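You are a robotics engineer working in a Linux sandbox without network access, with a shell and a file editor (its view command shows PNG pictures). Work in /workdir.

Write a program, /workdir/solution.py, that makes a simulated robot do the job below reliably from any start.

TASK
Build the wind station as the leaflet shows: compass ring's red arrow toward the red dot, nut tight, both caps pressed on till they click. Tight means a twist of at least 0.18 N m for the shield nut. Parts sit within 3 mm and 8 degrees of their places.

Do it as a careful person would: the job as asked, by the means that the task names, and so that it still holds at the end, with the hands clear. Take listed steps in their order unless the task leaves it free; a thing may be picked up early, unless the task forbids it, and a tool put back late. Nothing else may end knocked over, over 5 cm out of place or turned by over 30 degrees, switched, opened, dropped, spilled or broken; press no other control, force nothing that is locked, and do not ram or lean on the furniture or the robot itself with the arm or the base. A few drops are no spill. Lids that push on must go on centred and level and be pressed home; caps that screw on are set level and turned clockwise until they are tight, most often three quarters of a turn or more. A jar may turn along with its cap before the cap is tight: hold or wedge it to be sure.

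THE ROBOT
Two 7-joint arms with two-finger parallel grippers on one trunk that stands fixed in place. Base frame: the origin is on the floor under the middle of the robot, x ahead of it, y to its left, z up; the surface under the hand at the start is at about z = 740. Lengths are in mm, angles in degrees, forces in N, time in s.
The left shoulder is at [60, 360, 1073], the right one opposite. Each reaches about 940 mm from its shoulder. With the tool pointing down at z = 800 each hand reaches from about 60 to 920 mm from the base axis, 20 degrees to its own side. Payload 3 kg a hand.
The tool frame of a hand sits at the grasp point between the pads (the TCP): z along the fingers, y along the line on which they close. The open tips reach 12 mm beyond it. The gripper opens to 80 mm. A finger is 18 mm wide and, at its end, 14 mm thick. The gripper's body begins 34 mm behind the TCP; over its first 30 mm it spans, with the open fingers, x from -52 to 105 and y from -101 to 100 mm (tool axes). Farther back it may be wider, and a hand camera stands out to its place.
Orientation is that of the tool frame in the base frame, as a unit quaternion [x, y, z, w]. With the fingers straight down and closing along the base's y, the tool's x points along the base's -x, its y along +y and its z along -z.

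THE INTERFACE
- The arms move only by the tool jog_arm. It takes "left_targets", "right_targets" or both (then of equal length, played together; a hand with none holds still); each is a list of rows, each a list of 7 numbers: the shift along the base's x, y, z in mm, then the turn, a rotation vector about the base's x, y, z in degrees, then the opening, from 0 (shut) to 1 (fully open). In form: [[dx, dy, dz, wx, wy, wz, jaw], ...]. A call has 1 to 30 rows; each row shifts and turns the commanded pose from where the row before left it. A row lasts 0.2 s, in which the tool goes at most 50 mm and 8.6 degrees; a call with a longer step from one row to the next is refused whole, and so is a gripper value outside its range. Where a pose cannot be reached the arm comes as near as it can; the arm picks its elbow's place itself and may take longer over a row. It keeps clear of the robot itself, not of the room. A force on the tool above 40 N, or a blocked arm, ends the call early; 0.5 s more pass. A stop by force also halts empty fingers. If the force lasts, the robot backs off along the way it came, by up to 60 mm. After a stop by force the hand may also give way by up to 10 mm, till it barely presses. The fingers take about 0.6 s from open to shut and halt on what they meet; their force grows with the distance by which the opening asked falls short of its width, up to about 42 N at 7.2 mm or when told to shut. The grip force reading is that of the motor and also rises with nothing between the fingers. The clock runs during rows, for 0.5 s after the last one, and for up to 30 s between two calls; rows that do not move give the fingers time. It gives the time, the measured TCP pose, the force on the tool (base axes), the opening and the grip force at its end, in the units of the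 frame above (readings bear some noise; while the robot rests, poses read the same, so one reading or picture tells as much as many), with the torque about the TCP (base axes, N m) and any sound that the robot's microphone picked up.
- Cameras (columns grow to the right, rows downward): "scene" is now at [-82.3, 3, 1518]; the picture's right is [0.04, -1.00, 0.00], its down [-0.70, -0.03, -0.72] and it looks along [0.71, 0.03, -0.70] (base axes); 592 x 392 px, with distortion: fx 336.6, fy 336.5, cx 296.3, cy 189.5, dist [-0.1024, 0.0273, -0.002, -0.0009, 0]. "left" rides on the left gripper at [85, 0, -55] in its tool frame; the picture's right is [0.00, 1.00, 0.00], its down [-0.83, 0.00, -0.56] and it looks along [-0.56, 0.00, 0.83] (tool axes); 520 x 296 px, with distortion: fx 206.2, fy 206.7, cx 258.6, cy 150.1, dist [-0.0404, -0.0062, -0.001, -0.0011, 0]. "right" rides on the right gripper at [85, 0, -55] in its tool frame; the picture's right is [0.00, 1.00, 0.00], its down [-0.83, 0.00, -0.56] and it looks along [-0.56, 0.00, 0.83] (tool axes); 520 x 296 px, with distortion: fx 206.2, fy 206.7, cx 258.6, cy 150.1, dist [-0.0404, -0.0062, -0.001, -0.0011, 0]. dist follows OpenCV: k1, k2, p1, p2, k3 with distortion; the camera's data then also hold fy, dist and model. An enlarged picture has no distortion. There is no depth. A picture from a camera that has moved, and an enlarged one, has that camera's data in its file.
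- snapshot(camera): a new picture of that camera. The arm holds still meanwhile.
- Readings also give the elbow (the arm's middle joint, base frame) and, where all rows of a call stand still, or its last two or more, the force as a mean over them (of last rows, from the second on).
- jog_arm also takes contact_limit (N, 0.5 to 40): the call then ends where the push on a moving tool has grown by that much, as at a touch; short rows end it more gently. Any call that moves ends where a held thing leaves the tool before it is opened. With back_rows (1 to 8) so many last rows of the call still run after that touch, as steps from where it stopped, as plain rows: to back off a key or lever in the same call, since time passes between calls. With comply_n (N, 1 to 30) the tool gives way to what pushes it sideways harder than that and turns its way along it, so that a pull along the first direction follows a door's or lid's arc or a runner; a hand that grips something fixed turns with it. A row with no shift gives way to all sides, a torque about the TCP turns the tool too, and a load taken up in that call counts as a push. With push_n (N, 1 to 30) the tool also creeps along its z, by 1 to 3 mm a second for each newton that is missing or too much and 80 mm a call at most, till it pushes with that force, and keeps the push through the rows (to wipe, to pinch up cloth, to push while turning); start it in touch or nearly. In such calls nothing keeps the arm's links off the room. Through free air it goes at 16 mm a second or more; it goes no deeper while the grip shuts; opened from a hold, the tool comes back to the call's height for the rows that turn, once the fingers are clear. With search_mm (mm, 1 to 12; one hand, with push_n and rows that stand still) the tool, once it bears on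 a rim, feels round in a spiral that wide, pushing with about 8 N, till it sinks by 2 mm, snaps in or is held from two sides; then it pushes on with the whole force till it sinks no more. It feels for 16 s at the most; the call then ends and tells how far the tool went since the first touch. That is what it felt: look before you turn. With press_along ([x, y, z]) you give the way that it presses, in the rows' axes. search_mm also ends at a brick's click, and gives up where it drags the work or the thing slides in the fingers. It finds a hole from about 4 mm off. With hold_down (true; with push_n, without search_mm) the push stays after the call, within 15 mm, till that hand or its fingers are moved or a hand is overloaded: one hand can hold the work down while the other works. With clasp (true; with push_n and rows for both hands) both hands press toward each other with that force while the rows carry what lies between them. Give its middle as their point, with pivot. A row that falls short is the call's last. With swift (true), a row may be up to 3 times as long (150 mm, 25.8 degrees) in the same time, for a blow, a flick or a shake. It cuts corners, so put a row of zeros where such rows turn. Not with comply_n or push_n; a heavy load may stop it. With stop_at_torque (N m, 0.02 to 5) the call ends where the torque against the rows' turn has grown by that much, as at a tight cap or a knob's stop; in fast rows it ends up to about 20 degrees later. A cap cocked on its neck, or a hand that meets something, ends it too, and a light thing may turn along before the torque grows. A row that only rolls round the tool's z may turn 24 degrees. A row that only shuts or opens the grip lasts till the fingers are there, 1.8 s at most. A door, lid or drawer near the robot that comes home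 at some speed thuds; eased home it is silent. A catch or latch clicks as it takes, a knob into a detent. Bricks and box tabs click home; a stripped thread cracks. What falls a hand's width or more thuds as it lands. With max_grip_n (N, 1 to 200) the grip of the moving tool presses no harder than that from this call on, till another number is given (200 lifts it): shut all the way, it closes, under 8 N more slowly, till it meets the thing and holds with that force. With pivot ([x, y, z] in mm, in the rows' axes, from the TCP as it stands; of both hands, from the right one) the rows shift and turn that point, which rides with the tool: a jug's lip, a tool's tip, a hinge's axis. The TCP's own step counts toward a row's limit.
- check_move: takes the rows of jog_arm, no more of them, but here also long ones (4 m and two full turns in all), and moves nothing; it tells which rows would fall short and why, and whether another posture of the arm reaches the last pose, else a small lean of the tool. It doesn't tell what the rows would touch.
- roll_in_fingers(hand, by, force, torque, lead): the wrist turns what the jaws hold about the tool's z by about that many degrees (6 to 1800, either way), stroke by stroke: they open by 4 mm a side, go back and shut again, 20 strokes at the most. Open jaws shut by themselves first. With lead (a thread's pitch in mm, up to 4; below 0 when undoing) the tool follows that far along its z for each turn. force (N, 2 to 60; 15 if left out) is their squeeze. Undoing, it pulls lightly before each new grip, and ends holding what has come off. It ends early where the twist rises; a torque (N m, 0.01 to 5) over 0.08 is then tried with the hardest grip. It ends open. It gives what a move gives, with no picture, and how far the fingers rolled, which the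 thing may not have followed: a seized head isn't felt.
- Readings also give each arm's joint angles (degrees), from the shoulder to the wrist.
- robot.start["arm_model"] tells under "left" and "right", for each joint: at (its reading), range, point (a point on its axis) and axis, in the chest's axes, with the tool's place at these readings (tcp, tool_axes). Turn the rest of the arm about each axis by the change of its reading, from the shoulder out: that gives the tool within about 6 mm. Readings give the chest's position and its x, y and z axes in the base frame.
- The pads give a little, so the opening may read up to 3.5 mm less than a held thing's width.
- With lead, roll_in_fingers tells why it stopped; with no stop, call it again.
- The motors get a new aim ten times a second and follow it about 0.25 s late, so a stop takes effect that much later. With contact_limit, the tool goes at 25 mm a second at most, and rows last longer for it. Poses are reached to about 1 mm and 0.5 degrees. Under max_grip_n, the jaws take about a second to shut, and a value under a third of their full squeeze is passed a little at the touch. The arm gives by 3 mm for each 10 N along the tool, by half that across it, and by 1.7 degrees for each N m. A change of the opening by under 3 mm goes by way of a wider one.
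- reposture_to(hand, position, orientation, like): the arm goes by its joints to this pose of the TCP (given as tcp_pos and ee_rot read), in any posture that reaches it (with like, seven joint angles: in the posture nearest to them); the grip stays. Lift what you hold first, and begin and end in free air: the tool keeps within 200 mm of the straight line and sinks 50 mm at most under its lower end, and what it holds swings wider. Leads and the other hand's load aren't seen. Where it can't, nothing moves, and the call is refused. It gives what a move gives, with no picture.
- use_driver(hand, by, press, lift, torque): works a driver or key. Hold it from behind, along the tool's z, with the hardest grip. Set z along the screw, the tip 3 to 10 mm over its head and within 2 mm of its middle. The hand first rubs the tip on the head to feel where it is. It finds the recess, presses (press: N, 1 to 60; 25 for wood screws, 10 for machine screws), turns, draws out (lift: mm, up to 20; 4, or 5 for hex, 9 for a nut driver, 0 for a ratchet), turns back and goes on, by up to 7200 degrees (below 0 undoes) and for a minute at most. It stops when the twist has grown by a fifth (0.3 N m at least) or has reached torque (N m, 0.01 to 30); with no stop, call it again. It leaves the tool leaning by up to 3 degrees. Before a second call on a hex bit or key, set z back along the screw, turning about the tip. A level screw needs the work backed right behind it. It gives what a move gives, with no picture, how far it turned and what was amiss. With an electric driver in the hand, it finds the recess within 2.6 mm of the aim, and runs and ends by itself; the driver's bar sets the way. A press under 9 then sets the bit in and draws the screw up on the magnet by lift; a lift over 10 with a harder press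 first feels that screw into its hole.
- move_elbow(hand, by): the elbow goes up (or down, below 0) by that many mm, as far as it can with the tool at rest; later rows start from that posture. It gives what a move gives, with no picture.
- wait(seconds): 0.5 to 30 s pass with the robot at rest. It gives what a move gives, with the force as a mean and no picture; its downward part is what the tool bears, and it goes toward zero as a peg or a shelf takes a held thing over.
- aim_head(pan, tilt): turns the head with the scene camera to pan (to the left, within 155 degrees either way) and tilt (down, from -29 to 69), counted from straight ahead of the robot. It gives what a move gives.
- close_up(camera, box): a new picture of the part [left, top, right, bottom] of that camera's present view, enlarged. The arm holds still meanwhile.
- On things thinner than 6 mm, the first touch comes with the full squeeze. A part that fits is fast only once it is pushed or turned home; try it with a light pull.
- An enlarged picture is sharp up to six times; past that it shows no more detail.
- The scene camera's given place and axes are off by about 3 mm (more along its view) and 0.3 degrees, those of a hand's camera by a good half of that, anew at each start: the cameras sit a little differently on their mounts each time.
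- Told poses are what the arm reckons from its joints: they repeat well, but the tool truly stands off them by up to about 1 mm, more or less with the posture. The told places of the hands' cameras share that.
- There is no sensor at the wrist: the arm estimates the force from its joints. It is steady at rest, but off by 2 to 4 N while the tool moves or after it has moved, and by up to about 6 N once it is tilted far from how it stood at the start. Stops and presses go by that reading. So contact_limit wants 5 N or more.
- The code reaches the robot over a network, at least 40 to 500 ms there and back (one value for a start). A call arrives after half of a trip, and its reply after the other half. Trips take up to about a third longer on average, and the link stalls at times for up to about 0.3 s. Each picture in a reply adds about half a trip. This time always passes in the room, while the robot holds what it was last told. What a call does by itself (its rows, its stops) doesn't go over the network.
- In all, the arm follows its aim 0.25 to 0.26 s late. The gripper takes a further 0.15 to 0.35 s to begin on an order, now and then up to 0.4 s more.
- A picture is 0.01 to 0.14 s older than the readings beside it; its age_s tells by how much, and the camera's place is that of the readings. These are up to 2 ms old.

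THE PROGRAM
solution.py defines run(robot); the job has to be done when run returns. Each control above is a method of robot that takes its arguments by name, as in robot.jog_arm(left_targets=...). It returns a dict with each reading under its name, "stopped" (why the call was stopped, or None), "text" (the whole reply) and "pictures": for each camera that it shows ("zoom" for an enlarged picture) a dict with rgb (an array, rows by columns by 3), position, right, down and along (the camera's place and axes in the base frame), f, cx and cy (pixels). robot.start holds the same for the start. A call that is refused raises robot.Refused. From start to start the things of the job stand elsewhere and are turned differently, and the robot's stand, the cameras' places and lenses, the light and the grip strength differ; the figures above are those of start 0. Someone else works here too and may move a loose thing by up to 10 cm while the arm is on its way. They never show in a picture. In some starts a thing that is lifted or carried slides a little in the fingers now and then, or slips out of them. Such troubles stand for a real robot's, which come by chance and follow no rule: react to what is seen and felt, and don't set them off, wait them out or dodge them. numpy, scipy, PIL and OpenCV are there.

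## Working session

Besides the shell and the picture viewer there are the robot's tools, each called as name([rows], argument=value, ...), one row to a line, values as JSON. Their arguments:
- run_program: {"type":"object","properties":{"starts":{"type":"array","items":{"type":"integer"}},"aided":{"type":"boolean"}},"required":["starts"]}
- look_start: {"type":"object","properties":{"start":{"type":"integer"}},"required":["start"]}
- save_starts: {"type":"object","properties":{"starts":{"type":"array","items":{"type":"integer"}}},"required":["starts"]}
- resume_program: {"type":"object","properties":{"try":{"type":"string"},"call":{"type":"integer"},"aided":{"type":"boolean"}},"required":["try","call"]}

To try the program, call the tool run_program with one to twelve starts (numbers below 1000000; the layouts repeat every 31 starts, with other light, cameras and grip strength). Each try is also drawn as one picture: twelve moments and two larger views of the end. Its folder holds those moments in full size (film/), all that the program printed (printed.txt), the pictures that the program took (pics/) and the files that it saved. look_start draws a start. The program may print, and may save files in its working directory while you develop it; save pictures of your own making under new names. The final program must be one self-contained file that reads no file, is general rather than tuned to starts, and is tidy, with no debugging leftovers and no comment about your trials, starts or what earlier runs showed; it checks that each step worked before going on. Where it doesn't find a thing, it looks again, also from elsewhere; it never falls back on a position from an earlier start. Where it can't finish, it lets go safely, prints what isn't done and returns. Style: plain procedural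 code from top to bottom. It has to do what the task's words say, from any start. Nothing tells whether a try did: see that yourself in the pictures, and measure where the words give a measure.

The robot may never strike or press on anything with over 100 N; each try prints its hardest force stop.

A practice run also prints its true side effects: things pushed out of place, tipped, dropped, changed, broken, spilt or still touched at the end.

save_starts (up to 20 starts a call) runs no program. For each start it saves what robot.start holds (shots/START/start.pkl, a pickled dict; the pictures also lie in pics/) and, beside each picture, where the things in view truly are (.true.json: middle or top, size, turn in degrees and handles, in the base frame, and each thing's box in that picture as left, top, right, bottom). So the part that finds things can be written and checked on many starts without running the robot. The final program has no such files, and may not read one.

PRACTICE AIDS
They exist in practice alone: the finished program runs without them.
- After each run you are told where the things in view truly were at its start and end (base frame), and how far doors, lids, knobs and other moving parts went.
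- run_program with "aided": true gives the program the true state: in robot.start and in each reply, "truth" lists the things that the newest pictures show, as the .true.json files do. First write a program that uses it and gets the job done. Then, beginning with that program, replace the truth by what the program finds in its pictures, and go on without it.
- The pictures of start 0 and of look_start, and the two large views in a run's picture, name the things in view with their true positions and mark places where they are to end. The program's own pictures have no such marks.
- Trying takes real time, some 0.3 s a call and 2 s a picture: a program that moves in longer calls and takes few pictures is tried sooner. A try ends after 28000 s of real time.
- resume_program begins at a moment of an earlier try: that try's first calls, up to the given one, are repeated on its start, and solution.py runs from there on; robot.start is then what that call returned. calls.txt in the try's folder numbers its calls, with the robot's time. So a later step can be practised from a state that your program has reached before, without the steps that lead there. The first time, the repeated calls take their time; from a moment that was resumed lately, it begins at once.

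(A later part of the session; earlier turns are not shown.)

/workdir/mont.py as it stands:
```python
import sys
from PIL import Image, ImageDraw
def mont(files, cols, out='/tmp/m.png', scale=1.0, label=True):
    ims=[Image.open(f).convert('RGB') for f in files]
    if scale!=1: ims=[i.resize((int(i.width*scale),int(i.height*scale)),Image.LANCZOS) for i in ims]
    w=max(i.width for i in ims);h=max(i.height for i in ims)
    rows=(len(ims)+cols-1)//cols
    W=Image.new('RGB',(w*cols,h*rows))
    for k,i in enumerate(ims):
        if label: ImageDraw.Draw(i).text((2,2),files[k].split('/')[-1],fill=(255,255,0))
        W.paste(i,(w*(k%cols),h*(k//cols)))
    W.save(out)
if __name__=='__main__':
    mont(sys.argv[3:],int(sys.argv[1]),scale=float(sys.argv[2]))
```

run_program(starts=[2,4,5,6,8,9,10,11], aided=true)

```text
start 2: the program ran to its end; ended at 10 s after 7 calls; force stops 0; side effects: none; picture: runs/015_start2/film.png
truly, at the start (base frame, mm): spindle bearing middle [622.0, 71.0, 753.0], turned -84.0 degrees; spindle bearing middle [628.0, 21.0, 753.0], turned -84.0 degrees; rotor hub middle [673.0, 156.0, 752.0], turned -75.0 degrees; wind scoop middle [637.0, 278.0, 775.0], turned 105.0 degrees; wind scoop middle [709.0, 298.0, 775.0], turned 105.0 degrees; wind scoop middle [781.0, 318.0, 775.0], turned 105.0 degrees; compass ring middle [638.0, -157.0, 745.0], turned -82.0 degrees; vane hub middle [619.0, -336.0, 752.0], turned -120.0 degrees; vane tail middle [962.0, -385.0, 785.0], turned -93.0 degrees; vane pointer middle [903.0, -370.0, 768.0], turned -93.0 degrees; shield plate middle [725.0, 48.0, 751.0], turned -92.0 degrees; shield plate middle [730.0, -40.0, 751.0], turned -95.0 degrees; shield plate middle [733.0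, -175.0, 751.0], turned -85.0 degrees; shield roof middle [807.0, -294.0, 751.0], turned -89.0 degrees; spindle cap middle [633.0, -29.0, 758.0], turned -84.0 degrees; spindle cap middle [638.0, -79.0, 758.0], turned -84.0 degrees
truly, at the end (base frame, mm): spindle bearing middle [622.0, 71.0, 753.0], turned -84.0 degrees; spindle bearing middle [628.0, 21.0, 753.0], turned -84.0 degrees; rotor hub middle [673.0, 156.0, 752.0], turned -75.0 degrees; wind scoop middle [637.0, 278.0, 775.0], turned 105.0 degrees; wind scoop middle [709.0, 298.0, 775.0], turned 105.0 degrees; wind scoop middle [781.0, 318.0, 775.0], turned 105.0 degrees; compass ring middle [638.0, -157.0, 745.0], turned -82.0 degrees; vane hub middle [619.0, -336.0, 752.0], turned -120.0 degrees; vane tail middle [962.0, -385.0, 785.0], turned -93.0 degrees; vane pointer middle [903.0, -370.0, 768.0], turned -93.0 degrees; shield plate middle [725.0, 48.0, 751.0], turned -92.0 degrees; shield plate middle [730.0, -40.0, 751.0], turned -95.0 degrees; shield plate middle [733.0, -175.0, 751.0], turned -85.0 degrees; shield roof middle [807.0, -294.0, 751.0], turned -89.0 degrees; spindle cap middle [633.0, -29.0, 758.0], turned -84.0 degrees; spindle cap middle [638.0, -79.0, 758.0], turned -84.0 degrees
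1, 28, 9, 115, -66, -5, -127]  
   FIT 2 other 0.41 [0.56 -0.71 -0.00 | y-0.0 p-0.0 r0.0] d=[0.6, -0.7, -0.0, 0.0, -0.0, -0.0] none
    8.3 l jog [700.7, 420.0, 929.7] F[0.2, 0.3, -0.3] T[-0.17, 0.14, 0.07] w79.9 g0 q[14, 25, -30, 121, -69, -13, -106]  
   FIT 3 other 0.39 [0.61 -0.73 -0.02 | y-0.0 p0.0 r0.0] d=[0.6, -0.7, -0.0, 0.0, 0.0, -0.0] none
Traceback (most recent call last):
  File "solution.py", line 1508, in guarded
    inner(robot)
    ~~~~~^^^^^^^
  File "solution.py", line 1354, in run
    calibrate(job, hand)
    ~~~~~~~~~^^^^^^^^^^^
  File "solution.py", line 622, in calibrate
    raise Mishap(f"the {hand} camera does not show the fingers clearly")
<run_path>.Mishap: the left camera does not show the fingers clearly

    9.6 l wai [700.7, 420.1, 929.8] F[0.5, 0.6, 0.5] T[-0.22, 0.25, 0.05] w79.9 g0 q[14, 25, -30, 121, -69, -12, -106] {'seconds': 0.5} 
CHECKPOINT end clock 9.6























































































































































































































































































































































































































































































































































































































































































































































































































































































































































































































































































































































































































































































































































































































































































































































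




 TROUBLES [('CRASH', "Mishap('the left camera does not show the fingers clearly')")] step None

start 4: the program ran to its end; ended at 1081 s after 459 calls; force stops 0; side effects: none; picture: runs/015_start4/film.png
truly, at the start (base frame, mm): spindle bearing middle [628.0, 37.0, 753.0], turned -94.0 degrees; spindle bearing middle [625.0, -13.0, 753.0], turned -94.0 degrees; rotor hub middle [728.0, 159.0, 752.0], turned -104.0 degrees; wind scoop middle [721.0, 298.0, 775.0], turned 80.0 degrees; wind scoop middle [795.0, 285.0, 775.0], turned 80.0 degrees; wind scoop middle [869.0, 271.0, 775.0], turned 80.0 degrees; compass ring middle [643.0, -198.0, 745.0], turned -52.0 degrees; vane hub middle [578.0, -220.0, 752.0], turned -88.0 degrees; vane tail middle [924.0, -387.0, 785.0], turned -79.0 degrees; vane pointer middle [862.0, -386.0, 768.0], turned -79.0 degrees; shield plate middle [710.0, 50.0, 751.0], turned -92.0 degrees; shield plate middle [734.0, -47.0, 751.0], turned -91.0 degrees; shield plate middle [725.0, -125.0, 751.0], turned -90.0 degrees; shield roof middle [732.0, -300.0, 751.0], turned -68.0 degrees; spindle cap middle [622.0, -63.0, 758.0], turned -94.0 degrees; spindle cap middle [619.0, -113.0, 758.0], turned -94.0 degrees
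truly, at the end (base frame, mm): spindle bearing middle [830.0, 103.0, 809.0], turned -85.0 degrees; spindle bearing middle [829.0, -167.0, 809.0], turned -37.0 degrees; rotor hub middle [826.0, 105.0, 825.0], turned 150.0 degrees; wind scoop middle [882.0, 125.0, 836.0], turned 30.0 degrees; wind scoop middle [824.0, 46.0, 836.0], turned -90.0 degrees; wind scoop middle [784.0, 136.0, 836.0], turned 150.0 degrees; compass ring middle [830.0, -168.0, 783.0], turned 90.0 degrees; vane hub middle [830.0, -168.0, 825.0], turned -90.0 degrees; vane tail middle [830.0, -226.0, 846.0], turned -90.0 degrees; vane pointer middle [830.0, -121.0, 829.0], turned 90.0 degrees; shield plate middle [830.0, -32.0, 812.0], turned -107.0 degrees; shield plate middle [830.0, -33.0, 794.0], turned -92.0 degrees; shield plate middle [830.0, -32.0, 776.0], turned -90.0 degrees; shield roof middle [830.0, -33.0, 830.0], turned -54.0 degrees; spindle cap middle [830.0, 103.0, 846.0], turned -77.0 degrees; spindle cap middle [829.0, -167.0, 846.0], turned -78.0 degrees
124 vane hub 0.52 [829.50 -167.76 812.35 | y84.2 p0.0 r0.0] d=[0.8, -0.4, 0.0, 0.0, 0.0, -5.8] none
 1066.8 r jog [819.4, -250.8, 908.8] F[1.3, -0.7, 0.8] T[-0.06, 0.16, 0.2] w32.2 g0 q[-1, 43, 11, 84, -9, 39, -72]  
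 1069.3 r jog [819.5, -250.2, 877.7] F[1.6, -0.5, -0.7] T[0.15, 0.13, 0.34] w32.2 g0 q[-1, 46, 11, 84, -10, 37, -72] {'contact_limit': 9} 
 1071.4 r jog [827.9, -250.7, 877.2] F[1.4, -0.8, 0.0] T[0.14, 0.25, 0.14] w6.5 g0 q[-1, 48, 12, 81, -11, 38, -77]  
 1074.2 r jog [828.0, -250.6, 942.5] F[1.2, 0.1, 0.0] T[-0.09, 0.3, 0.12] w32.5 g0 q[-2, 42, 13, 81, -10, 44, -77]  
   FIT 125 vane hub 0.64 [829.61 -166.18 812.35 | y90.1 p0.0 r0.0] d=[0.1, 1.6, 0.0, 0.0, 0.0, 0.0] none
 1078.9 r jog [480.3, -500.3, 979.8] F[0.3, 0.5, 0.0] T[0.06, 0.18, 0.11] w32.5 g0 q[-29, -11, 10, 145, 3, 45, -131]  
 1080.3 r wai [480.3, -500.2, 980.0] F[0.3, 0.7, 0.3] T[0.06, 0.16, 0.13] w32.5 g0 q[-29, -11, 10, 145, 3, 45, -131] {'seconds': 0.5} 
CHECKPOINT end clock 1080.3




























































































































































































































































































































































































































































































































































































































































































































































































































































































































































































































































































































































































































































































































































































































































































































































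 TROUBLES None step 22

start 5: the program ran to its end; ended at 619 s after 242 calls; force stops 0; side effects: wind dial is still touched; picture: runs/015_start5/film.png
truly, at the start (base frame, mm): spindle bearing middle [602.0, 63.0, 753.0], turned -87.0 degrees; spindle bearing middle [605.0, 13.0, 753.0], turned -87.0 degrees; rotor hub middle [634.0, 148.0, 752.0], turned -108.0 degrees; wind scoop middle [755.0, 371.0, 775.0], turned 61.0 degrees; wind scoop middle [820.0, 334.0, 775.0], turned 61.0 degrees; wind scoop middle [886.0, 298.0, 775.0], turned 61.0 degrees; compass ring middle [634.0, -175.0, 745.0], turned -58.0 degrees; vane hub middle [647.0, -318.0, 752.0], turned -73.0 degrees; vane tail middle [923.0, -357.0, 785.0], turned -53.0 degrees; vane pointer middle [868.0, -383.0, 768.0], turned -53.0 degrees; shield plate middle [725.0, 113.0, 751.0], turned -85.0 degrees; shield plate middle [716.0, -13.0, 751.0], turned -109.0 degrees; shield plate middle [727.0, -158.0, 751.0], turned -89.0 degrees; shield roof middle [759.0, -272.0, 751.0], turned -65.0 degrees; spindle cap middle [607.0, -37.0, 758.0], turned -87.0 degrees; spindle cap middle [609.0, -87.0, 758.0], turned -87.0 degrees
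truly, at the end (base frame, mm): spindle bearing middle [602.0, 63.0, 753.0], turned -87.0 degrees; spindle bearing middle [605.0, 13.0, 753.0], turned -87.0 degrees; rotor hub middle [634.0, 148.0, 752.0], turned -108.0 degrees; wind scoop middle [755.0, 371.0, 775.0], turned 61.0 degrees; wind scoop middle [820.0, 334.0, 775.0], turned 61.0 degrees; wind scoop middle [886.0, 298.0, 775.0], turned 61.0 degrees; compass ring middle [634.0, -175.0, 745.0], turned -58.0 degrees; vane hub middle [647.0, -318.0, 752.0], turned -73.0 degrees; vane tail middle [923.0, -357.0, 785.0], turned -53.0 degrees; vane pointer middle [868.0, -383.0, 768.0], turned -53.0 degrees; shield plate middle [830.0, -33.0, 812.0], turned -101.0 degrees; shield plate middle [830.0, -33.0, 794.0], turned -126.0 degrees; shield plate middle [830.0, -33.0, 776.0], turned -93.0 degrees; shield roof middle [830.0, -33.0, 830.0], turned -53.0 degrees; spindle cap middle [607.0, -37.0, 758.0], turned -87.0 degrees; spindle cap middle [609.0, -87.0, 758.0], turned -87.0 degrees
_limit': 9} 
  617.6 r jog [633.6, -175.2, 756.2] F[1.5, -0.6, 1.0] T[0.25, 0.08, 0.18] w52.5 g39 q[154, -65, -122, 109, -99, 78, -41]  
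Trouble: the fingers missed the compass ring
Traceback (most recent call last):
  File "solution.py", line 1508, in guarded
    inner(robot)
    ~~~~~^^^^^^^
  File "solution.py", line 1357, in run
    attempt(job, *step)
    ~~~~~~~^^^^^^^^^^^^
  File "solution.py", line 1498, in attempt
    return plain_attempt(job, action, *arguments)
  File "solution.py", line 1339, in attempt
    raise Mishap("too many troubles")
<run_path>.Mishap: too many troubles

  619.1 r wai [633.6, -175.2, 756.2] F[1.7, -0.6, 0.8] T[0.27, 0.08, 0.17] w52.5 g39 q[154, -65, -122, 109, -99, 78, -41] {'seconds': 0.5} 
CHECKPOINT end clock 619.1




























































































































































































































































































































































































































































































































































































































































































































































































































































































































































































































































































































































































































































































































































































































































































































































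 TROUBLES [(7, 'the fingers missed the compass ring'), (7, 'the fingers missed the compass ring'), (7, 'the fingers missed the compass ring'), (7, 'the fingers missed the compass ring'), ('CRASH', "Mishap('too many troubles')")] step 7

start 6: the program ran to its end; ended at 10 s after 7 calls; force stops 0; side effects: none; picture: runs/015_start6/film.png
truly, at the start (base frame, mm): spindle bearing middle [628.0, 76.0, 753.0], turned -87.0 degrees; spindle bearing middle [630.0, 26.0, 753.0], turned -87.0 degrees; rotor hub middle [709.0, 172.0, 752.0], turned -91.0 degrees; wind scoop middle [683.0, 363.0, 775.0], turned 56.0 degrees; wind scoop middle [745.0, 320.0, 775.0], turned 56.0 degrees; wind scoop middle [806.0, 278.0, 775.0], turned 56.0 degrees; compass ring middle [647.0, -209.0, 745.0], turned -85.0 degrees; vane hub middle [601.0, -323.0, 752.0], turned -60.0 degrees; vane tail middle [916.0, -288.0, 785.0], turned -80.0 degrees; vane pointer middle [855.0, -286.0, 768.0], turned -80.0 degrees; shield plate middle [713.0, 69.0, 751.0], turned -82.0 degrees; shield plate middle [710.0, -46.0, 751.0], turned -87.0 degrees; shield plate middle [724.0, -148.0, 751.0], turned -86.0 degrees; shield roof middle [757.0, -258.0, 751.0], turned -88.0 degrees; spindle cap middle [633.0, -24.0, 758.0], turned -87.0 degrees; spindle cap middle [635.0, -73.0, 758.0], turned -87.0 degrees
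truly, at the end (base frame, mm): spindle bearing middle [628.0, 76.0, 753.0], turned -87.0 degrees; spindle bearing middle [630.0, 26.0, 753.0], turned -87.0 degrees; rotor hub middle [709.0, 172.0, 752.0], turned -91.0 degrees; wind scoop middle [683.0, 363.0, 775.0], turned 56.0 degrees; wind scoop middle [745.0, 320.0, 775.0], turned 56.0 degrees; wind scoop middle [806.0, 278.0, 775.0], turned 56.0 degrees; compass ring middle [647.0, -209.0, 745.0], turned -85.0 degrees; vane hub middle [601.0, -323.0, 752.0], turned -60.0 degrees; vane tail middle [916.0, -288.0, 785.0], turned -80.0 degrees; vane pointer middle [855.0, -286.0, 768.0], turned -80.0 degrees; shield plate middle [713.0, 69.0, 751.0], turned -82.0 degrees; shield plate middle [710.0, -46.0, 751.0], turned -87.0 degrees; shield plate middle [724.0, -148.0, 751.0], turned -86.0 degrees; shield roof middle [757.0, -258.0, 751.0], turned -88.0 degrees; spindle cap middle [633.0, -24.0, 758.0], turned -87.0 degrees; spindle cap middle [635.0, -73.0, 758.0], turned -87.0 degrees
-26, 28, 4, 117, -57, -7, -134]  
   FIT 2 other 0.39 [0.87 -0.68 -0.68 | y-0.0 p0.0 r0.0] d=[0.9, -0.7, -0.7, 0.0, 0.0, -0.0] none
    8.9 l jog [699.8, 420.0, 930.4] F[-0.4, 0.3, 1.7] T[-0.01, 0.17, -0.14] w79.9 g0 q[14, 25, -29, 125, -54, -13, -121]  
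   FIT 3 other 0.37 [1.04 -0.77 -0.75 | y-0.0 p0.0 r0.0] d=[1.0, -0.8, -0.7, 0.0, 0.0, -0.0] none
Traceback (most recent call last):
  File "solution.py", line 1508, in guarded
    inner(robot)
    ~~~~~^^^^^^^
  File "solution.py", line 1354, in run
    calibrate(job, hand)
    ~~~~~~~~~^^^^^^^^^^^
  File "solution.py", line 622, in calibrate
    raise Mishap(f"the {hand} camera does not show the fingers clearly")
<run_path>.Mishap: the left camera does not show the fingers clearly

   10.4 l wai [699.8, 420.1, 930.3] F[0.1, 0.1, 2.1] T[0.0, 0.19, -0.1] w79.9 g0 q[14, 25, -29, 125, -54, -13, -121] {'seconds': 0.5} 
CHECKPOINT end clock 10.4




























































































































































































































































































































































































































































































































































































































































































































































































































































































































































































































































































































































































































































































































































































































































































































































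 TROUBLES [('CRASH', "Mishap('the left camera does not show the fingers clearly')")] step None

start 8: the program ran to its end; ended at 11 s after 7 calls; force stops 0; side effects: none; picture: runs/015_start8/film.png
truly, at the start (base frame, mm): spindle bearing middle [621.0, 38.0, 753.0], turned -86.0 degrees; spindle bearing middle [624.0, -12.0, 753.0], turned -86.0 degrees; rotor hub middle [631.0, 122.0, 752.0], turned -99.0 degrees; wind scoop middle [771.0, 311.0, 775.0], turned 102.0 degrees; wind scoop middle [845.0, 327.0, 775.0], turned 102.0 degrees; wind scoop middle [918.0, 343.0, 775.0], turned 102.0 degrees; compass ring middle [622.0, -198.0, 745.0], turned -39.0 degrees; vane hub middle [623.0, -300.0, 752.0], turned -99.0 degrees; vane tail middle [867.0, -387.0, 785.0], turned -67.0 degrees; vane pointer middle [808.0, -400.0, 768.0], turned -67.0 degrees; shield plate middle [732.0, 101.0, 751.0], turned -79.0 degrees; shield plate middle [717.0, -28.0, 751.0], turned -110.0 degrees; shield plate middle [708.0, -128.0, 751.0], turned -92.0 degrees; shield roof middle [724.0, -253.0, 751.0], turned -101.0 degrees; spindle cap middle [627.0, -62.0, 758.0], turned -86.0 degrees; spindle cap middle [630.0, -112.0, 758.0], turned -86.0 degrees
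truly, at the end (base frame, mm): spindle bearing middle [621.0, 38.0, 753.0], turned -86.0 degrees; spindle bearing middle [624.0, -12.0, 753.0], turned -86.0 degrees; rotor hub middle [631.0, 122.0, 752.0], turned -99.0 degrees; wind scoop middle [771.0, 311.0, 775.0], turned 102.0 degrees; wind scoop middle [845.0, 327.0, 775.0], turned 102.0 degrees; wind scoop middle [918.0, 343.0, 775.0], turned 102.0 degrees; compass ring middle [622.0, -198.0, 745.0], turned -39.0 degrees; vane hub middle [623.0, -300.0, 752.0], turned -99.0 degrees; vane tail middle [867.0, -387.0, 785.0], turned -67.0 degrees; vane pointer middle [808.0, -400.0, 768.0], turned -67.0 degrees; shield plate middle [732.0, 101.0, 751.0], turned -79.0 degrees; shield plate middle [717.0, -28.0, 751.0], turned -110.0 degrees; shield plate middle [708.0, -128.0, 751.0], turned -92.0 degrees; shield roof middle [724.0, -253.0, 751.0], turned -101.0 degrees; spindle cap middle [627.0, -62.0, 758.0], turned -86.0 degrees; spindle cap middle [630.0, -112.0, 758.0], turned -86.0 degrees
, 27, 4, 119, -47, -8, -143]  
   FIT 2 other 0.34 [0.58 -3.02 -0.78 | y-0.0 p-0.0 r0.0] d=[0.6, -3.0, -0.8, 0.0, -0.0, -0.0] none
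    9.1 l jog [700.1, 421.3, 930.4] F[-0.3, 1.0, 0.5] T[-0.05, 0.23, 0.12] w80.1 g0 q[12, 24, -25, 127, -42, -13, -133]  
   FIT 3 other 0.33 [0.28 0.91 -0.70 | y0.0 p-0.0 r-0.0] d=[0.3, 0.9, -0.7, -0.0, -0.0, 0.0] none
Traceback (most recent call last):
  File "solution.py", line 1508, in guarded
    inner(robot)
    ~~~~~^^^^^^^
  File "solution.py", line 1354, in run
    calibrate(job, hand)
    ~~~~~~~~~^^^^^^^^^^^
  File "solution.py", line 622, in calibrate
    raise Mishap(f"the {hand} camera does not show the fingers clearly")
<run_path>.Mishap: the left camera does not show the fingers clearly

   10.5 l wai [699.8, 420.1, 930.4] F[0.0, 1.4, 0.9] T[-0.17, 0.29, 0.07] w80.1 g0 q[12, 24, -25, 127, -42, -13, -133] {'seconds': 0.5} 
CHECKPOINT end clock 10.5




























































































































































































































































































































































































































































































































































































































































































































































































































































































































































































































































































































































































































































































































































































































































































































































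 TROUBLES [('CRASH', "Mishap('the left camera does not show the fingers clearly')")] step None

start 9: the program ran to its end; ended at 17 s after 9 calls; force stops 0; side effects: none; picture: runs/015_start9/film.png
truly, at the start (base frame, mm): spindle bearing middle [650.0, 52.0, 753.0], turned -98.0 degrees; spindle bearing middle [643.0, 2.0, 753.0], turned -98.0 degrees; rotor hub middle [638.0, 138.0, 752.0], turned -96.0 degrees; wind scoop middle [642.0, 301.0, 775.0], turned 101.0 degrees; wind scoop middle [715.0, 315.0, 775.0], turned 101.0 degrees; wind scoop middle [789.0, 330.0, 775.0], turned 101.0 degrees; compass ring middle [615.0, -193.0, 745.0], turned -58.0 degrees; vane hub middle [643.0, -285.0, 752.0], turned -126.0 degrees; vane tail middle [906.0, -284.0, 785.0], turned -58.0 degrees; vane pointer middle [848.0, -305.0, 768.0], turned -58.0 degrees; shield plate middle [727.0, 60.0, 751.0], turned -100.0 degrees; shield plate middle [727.0, -28.0, 751.0], turned -97.0 degrees; shield plate middle [723.0, -111.0, 751.0], turned -89.0 degrees; shield roof middle [751.0, -285.0, 751.0], turned -87.0 degrees; spindle cap middle [636.0, -47.0, 758.0], turned -98.0 degrees; spindle cap middle [630.0, -97.0, 758.0], turned -98.0 degrees
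truly, at the end (base frame, mm): spindle bearing middle [650.0, 52.0, 753.0], turned -98.0 degrees; spindle bearing middle [643.0, 2.0, 753.0], turned -98.0 degrees; rotor hub middle [638.0, 138.0, 752.0], turned -96.0 degrees; wind scoop middle [642.0, 301.0, 775.0], turned 101.0 degrees; wind scoop middle [715.0, 315.0, 775.0], turned 101.0 degrees; wind scoop middle [789.0, 330.0, 775.0], turned 101.0 degrees; compass ring middle [615.0, -193.0, 745.0], turned -58.0 degrees; vane hub middle [643.0, -285.0, 752.0], turned -126.0 degrees; vane tail middle [906.0, -284.0, 785.0], turned -58.0 degrees; vane pointer middle [848.0, -305.0, 768.0], turned -58.0 degrees; shield plate middle [727.0, 60.0, 751.0], turned -100.0 degrees; shield plate middle [727.0, -28.0, 751.0], turned -97.0 degrees; shield plate middle [723.0, -111.0, 751.0], turned -89.0 degrees; shield roof middle [751.0, -285.0, 751.0], turned -87.0 degrees; spindle cap middle [636.0, -47.0, 758.0], turned -98.0 degrees; spindle cap middle [630.0, -97.0, 758.0], turned -98.0 degrees
120, -38, -9, -151]  
   FIT 3 other 0.47 [-0.94 -1.06 3.27 | y0.0 p-0.0 r-0.0] d=[-0.9, -1.1, 3.3, -0.0, -0.0, 0.0] none
   15.0 r jog [700.1, -420.0, 930.7] F[0.6, -1.1, -2.9] T[0.06, -0.13, 0.06] w80.0 g0 q[12, 23, -23, 129, -31, -13, -144]  
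   FIT 4 other 0.48 [-0.98 -1.04 3.32 | y0.0 p-0.0 r-0.0] d=[-1.0, -1.0, 3.3, -0.0, -0.0, 0.0] none
Traceback (most recent call last):
  File "solution.py", line 1508, in guarded
    inner(robot)
    ~~~~~^^^^^^^
  File "solution.py", line 1354, in run
    calibrate(job, hand)
    ~~~~~~~~~^^^^^^^^^^^
  File "solution.py", line 622, in calibrate
    raise Mishap(f"the {hand} camera does not show the fingers clearly")
<run_path>.Mishap: the right camera does not show the fingers clearly

   16.6 r wai [700.0, -420.2, 930.4] F[0.3, -1.3, -2.9] T[0.04, -0.18, 0.03] w80.0 g0 q[12, 23, -23, 129, -31, -13, -144] {'seconds': 0.5} 
CHECKPOINT end clock 16.6




























































































































































































































































































































































































































































































































































































































































































































































































































































































































































































































































































































































































































































































































































































































































































































































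 TROUBLES [('CRASH', "Mishap('the right camera does not show the fingers clearly')")] step None

start 10: the program ran to its end; ended at 496 s after 238 calls; force stops 0; side effects: wind dial is still touched; picture: runs/015_start10/film.png
truly, at the start (base frame, mm): spindle bearing middle [646.0, 78.0, 753.0], turned -100.0 degrees; spindle bearing middle [636.0, 29.0, 753.0], turned -100.0 degrees; rotor hub middle [738.0, 189.0, 752.0], turned -98.0 degrees; wind scoop middle [714.0, 324.0, 775.0], turned 100.0 degrees; wind scoop middle [788.0, 337.0, 775.0], turned 100.0 degrees; wind scoop middle [862.0, 349.0, 775.0], turned 100.0 degrees; compass ring middle [614.0, -169.0, 745.0], turned -43.0 degrees; vane hub middle [653.0, -311.0, 752.0], turned -73.0 degrees; vane tail middle [883.0, -327.0, 785.0], turned -89.0 degrees; vane pointer middle [822.0, -316.0, 768.0], turned -90.0 degrees; shield plate middle [726.0, 108.0, 751.0], turned -89.0 degrees; shield plate middle [722.0, -46.0, 751.0], turned -87.0 degrees; shield plate middle [717.0, -174.0, 751.0], turned -88.0 degrees; shield roof middle [736.0, -284.0, 751.0], turned -78.0 degrees; spindle cap middle [627.0, -20.0, 758.0], turned -100.0 degrees; spindle cap middle [618.0, -69.0, 758.0], turned -100.0 degrees
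truly, at the end (base frame, mm): spindle bearing middle [646.0, 78.0, 753.0], turned -100.0 degrees; spindle bearing middle [636.0, 29.0, 753.0], turned -100.0 degrees; rotor hub middle [738.0, 189.0, 752.0], turned -98.0 degrees; wind scoop middle [714.0, 324.0, 775.0], turned 100.0 degrees; wind scoop middle [788.0, 337.0, 775.0], turned 100.0 degrees; wind scoop middle [862.0, 349.0, 775.0], turned 100.0 degrees; compass ring middle [619.0, -168.0, 745.0], turned -44.0 degrees; vane hub middle [653.0, -311.0, 752.0], turned -73.0 degrees; vane tail middle [883.0, -327.0, 785.0], turned -89.0 degrees; vane pointer middle [822.0, -316.0, 768.0], turned -90.0 degrees; shield plate middle [829.0, -34.0, 812.0], turned -105.0 degrees; shield plate middle [829.0, -34.0, 794.0], turned -88.0 degrees; shield plate middle [829.0, -34.0, 776.0], turned -89.0 degrees; shield roof middle [829.0, -34.0, 830.0], turned -64.0 degrees; spindle cap middle [627.0, -20.0, 758.0], turned -100.0 degrees; spindle cap middle [618.0, -69.0, 758.0], turned -100.0 degrees
3, -47]  
  494.4 r jog [618.4, -167.6, 755.5] F[-0.9, -1.2, 0.5] T[0.18, 0.03, 0.15] w52.5 g31 q[151, -63, -122, 116, -107, 73, -47]  
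Trouble: the fingers missed the compass ring
Traceback (most recent call last):
  File "solution.py", line 1508, in guarded
    inner(robot)
    ~~~~~^^^^^^^
  File "solution.py", line 1357, in run
    attempt(job, *step)
    ~~~~~~~^^^^^^^^^^^^
  File "solution.py", line 1498, in attempt
    return plain_attempt(job, action, *arguments)
  File "solution.py", line 1339, in attempt
    raise Mishap("too many troubles")
<run_path>.Mishap: too many troubles

  495.5 r wai [618.4, -167.6, 755.5] F[-0.9, -1.2, 0.7] T[0.19, 0.0, 0.14] w52.5 g31 q[151, -63, -122, 116, -107, 73, -47] {'seconds': 0.5} 
CHECKPOINT end clock 495.5




























































































































































































































































































































































































































































































































































































































































































































































































































































































































































































































































































































































































































































































































































































































































































































































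 TROUBLES [(7, 'the fingers missed the compass ring'), (7, 'the fingers missed the compass ring'), (7, 'the fingers missed the compass ring'), (7, 'the fingers missed the compass ring'), ('CRASH', "Mishap('too many troubles')")] step 7

start 11: the program ran to its end; ended at 520 s after 234 calls; force stops 0; side effects: wind dial is still touched; picture: runs/015_start11/film.png
truly, at the start (base frame, mm): spindle bearing middle [618.0, 85.0, 753.0], turned -89.0 degrees; spindle bearing middle [619.0, 35.0, 753.0], turned -89.0 degrees; rotor hub middle [671.0, 155.0, 752.0], turned -91.0 degrees; wind scoop middle [675.0, 268.0, 775.0], turned 101.0 degrees; wind scoop middle [749.0, 283.0, 775.0], turned 101.0 degrees; wind scoop middle [822.0, 297.0, 775.0], turned 101.0 degrees; compass ring middle [616.0, -174.0, 745.0], turned -63.0 degrees; vane hub middle [665.0, -280.0, 752.0], turned -75.0 degrees; vane tail middle [843.0, -402.0, 785.0], turned -69.0 degrees; vane pointer middle [783.0, -413.0, 768.0], turned -69.0 degrees; shield plate middle [716.0, 66.0, 751.0], turned -96.0 degrees; shield plate middle [723.0, -23.0, 751.0], turned -87.0 degrees; shield plate middle [727.0, -132.0, 751.0], turned -107.0 degrees; shield roof middle [765.0, -258.0, 751.0], turned -87.0 degrees; spindle cap middle [620.0, -15.0, 758.0], turned -89.0 degrees; spindle cap middle [622.0, -65.0, 758.0], turned -89.0 degrees
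truly, at the end (base frame, mm): spindle bearing middle [618.0, 85.0, 753.0], turned -89.0 degrees; spindle bearing middle [619.0, 35.0, 753.0], turned -89.0 degrees; rotor hub middle [671.0, 155.0, 752.0], turned -91.0 degrees; wind scoop middle [675.0, 268.0, 775.0], turned 101.0 degrees; wind scoop middle [749.0, 283.0, 775.0], turned 101.0 degrees; wind scoop middle [822.0, 297.0, 775.0], turned 101.0 degrees; compass ring middle [615.0, -176.0, 745.0], turned -64.0 degrees; vane hub middle [665.0, -280.0, 752.0], turned -75.0 degrees; vane tail middle [843.0, -402.0, 785.0], turned -69.0 degrees; vane pointer middle [783.0, -413.0, 768.0], turned -69.0 degrees; shield plate middle [829.0, -33.0, 812.0], turned -112.0 degrees; shield plate middle [829.0, -33.0, 794.0], turned -87.0 degrees; shield plate middle [829.0, -34.0, 776.0], turned -102.0 degrees; shield roof middle [829.0, -33.0, 830.0], turned -73.0 degrees; spindle cap middle [620.0, -15.0, 758.0], turned -89.0 degrees; spindle cap middle [622.0, -65.0, 758.0], turned -89.0 degrees
it': 9} 
  518.5 r jog [615.2, -175.7, 755.7] F[2.2, 1.6, -0.4] T[-0.17, 0.26, -0.33] w52.6 g40 q[154, -65, -121, 110, -97, 81, -36]  
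Trouble: the fingers missed the compass ring
Traceback (most recent call last):
  File "solution.py", line 1508, in guarded
    inner(robot)
    ~~~~~^^^^^^^
  File "solution.py", line 1357, in run
    attempt(job, *step)
    ~~~~~~~^^^^^^^^^^^^
  File "solution.py", line 1498, in attempt
    return plain_attempt(job, action, *arguments)
  File "solution.py", line 1339, in attempt
    raise Mishap("too many troubles")
<run_path>.Mishap: too many troubles

  519.7 r wai [615.2, -175.7, 755.7] F[2.2, 1.6, -0.6] T[-0.14, 0.26, -0.34] w52.6 g39 q[154, -65, -121, 110, -97, 81, -36] {'seconds': 0.5} 
CHECKPOINT end clock 519.7




























































































































































































































































































































































































































































































































































































































































































































































































































































































































































































































































































































































































































































































































































































































































































































































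 TROUBLES [(7, 'the fingers missed the compass ring'), (7, 'the fingers missed the compass ring'), (7, 'the fingers missed the compass ring'), (7, 'the fingers missed the compass ring'), ('CRASH', "Mishap('too many troubles')")] step 7
```

```bash
cd /workdir && for s in 2 4 5 6 8 9 10 11; do echo $s; grep -a "FIT . other" runs/015_start$s/printed.txt | cut -c1-70; done; python3 mont.py 2 1.4 runs/015_start{2,6,8,4}/f001.jpg runs/015_start9/f00{1,2}.jpg
```

```text
2
   FIT 1 other 0.39 [0.74 -0.81 -0.11 | y-0.0 p0.0 r0.0] d=[0.7, -0.8,
   FIT 2 other 0.41 [0.56 -0.71 -0.00 | y-0.0 p-0.0 r0.0] d=[0.6, -0.7
   FIT 3 other 0.39 [0.61 -0.73 -0.02 | y-0.0 p0.0 r0.0] d=[0.6, -0.7,
4
   FIT 1 other 0.71 [-1.01 -0.69 0.18 | y-0.0 p0.0 r0.0] d=[-1.0, -0.7
   FIT 2 other 0.68 [-0.07 0.26 -1.59 | y-0.0 p0.0 r0.1] d=[-0.1, 0.3,
5
   FIT 1 other 0.71 [0.35 0.88 2.39 | y-0.0 p0.0 r0.0] d=[0.4, 0.9, 2.
   FIT 2 other 0.63 [-0.81 -0.96 0.65 | y0.1 p0.0 r-0.1] d=[-0.8, -1.0
6
   FIT 1 other 0.39 [0.94 -0.69 -0.68 | y-0.0 p0.0 r0.0] d=[0.9, -0.7,
   FIT 2 other 0.39 [0.87 -0.68 -0.68 | y-0.0 p0.0 r0.0] d=[0.9, -0.7,
   FIT 3 other 0.37 [1.04 -0.77 -0.75 | y-0.0 p0.0 r0.0] d=[1.0, -0.8,
8
   FIT 1 other 0.35 [0.54 -3.02 -0.80 | y-0.0 p-0.0 r0.0] d=[0.5, -3.0
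   FIT 2 other 0.34 [0.58 -3.02 -0.78 | y-0.0 p-0.0 r0.0] d=[0.6, -3.0
   FIT 3 other 0.33 [0.28 0.91 -0.70 | y0.0 p-0.0 r-0.0] d=[0.3, 0.9, 
9
   FIT 1 other 0.72 [1.39 2.31 -1.15 | y-0.0 p0.0 r0.0] d=[1.4, 2.3, -
   FIT 2 other 0.45 [-0.88 -1.10 3.25 | y0.0 p-0.0 r-0.0] d=[-0.9, -1.
   FIT 3 other 0.47 [-0.94 -1.06 3.27 | y0.0 p-0.0 r-0.0] d=[-0.9, -1.
   FIT 4 other 0.48 [-0.98 -1.04 3.32 | y0.0 p-0.0 r-0.0] d=[-1.0, -1.
10
   FIT 1 other 0.70 [-0.18 -1.77 1.84 | y-0.0 p0.0 r0.0] d=[-0.2, -1.8
   FIT 2 other 0.69 [1.56 -0.14 -0.89 | y0.0 p0.0 r-0.0] d=[1.6, -0.1,
11
   FIT 1 other 0.71 [-1.08 -1.02 0.04 | y-0.0 p0.0 r0.0] d=[-1.1, -1.0
   FIT 2 other 0.74 [1.29 2.06 0.47 | y-0.0 p0.0 r0.0] d=[1.3, 2.1, 0.
```

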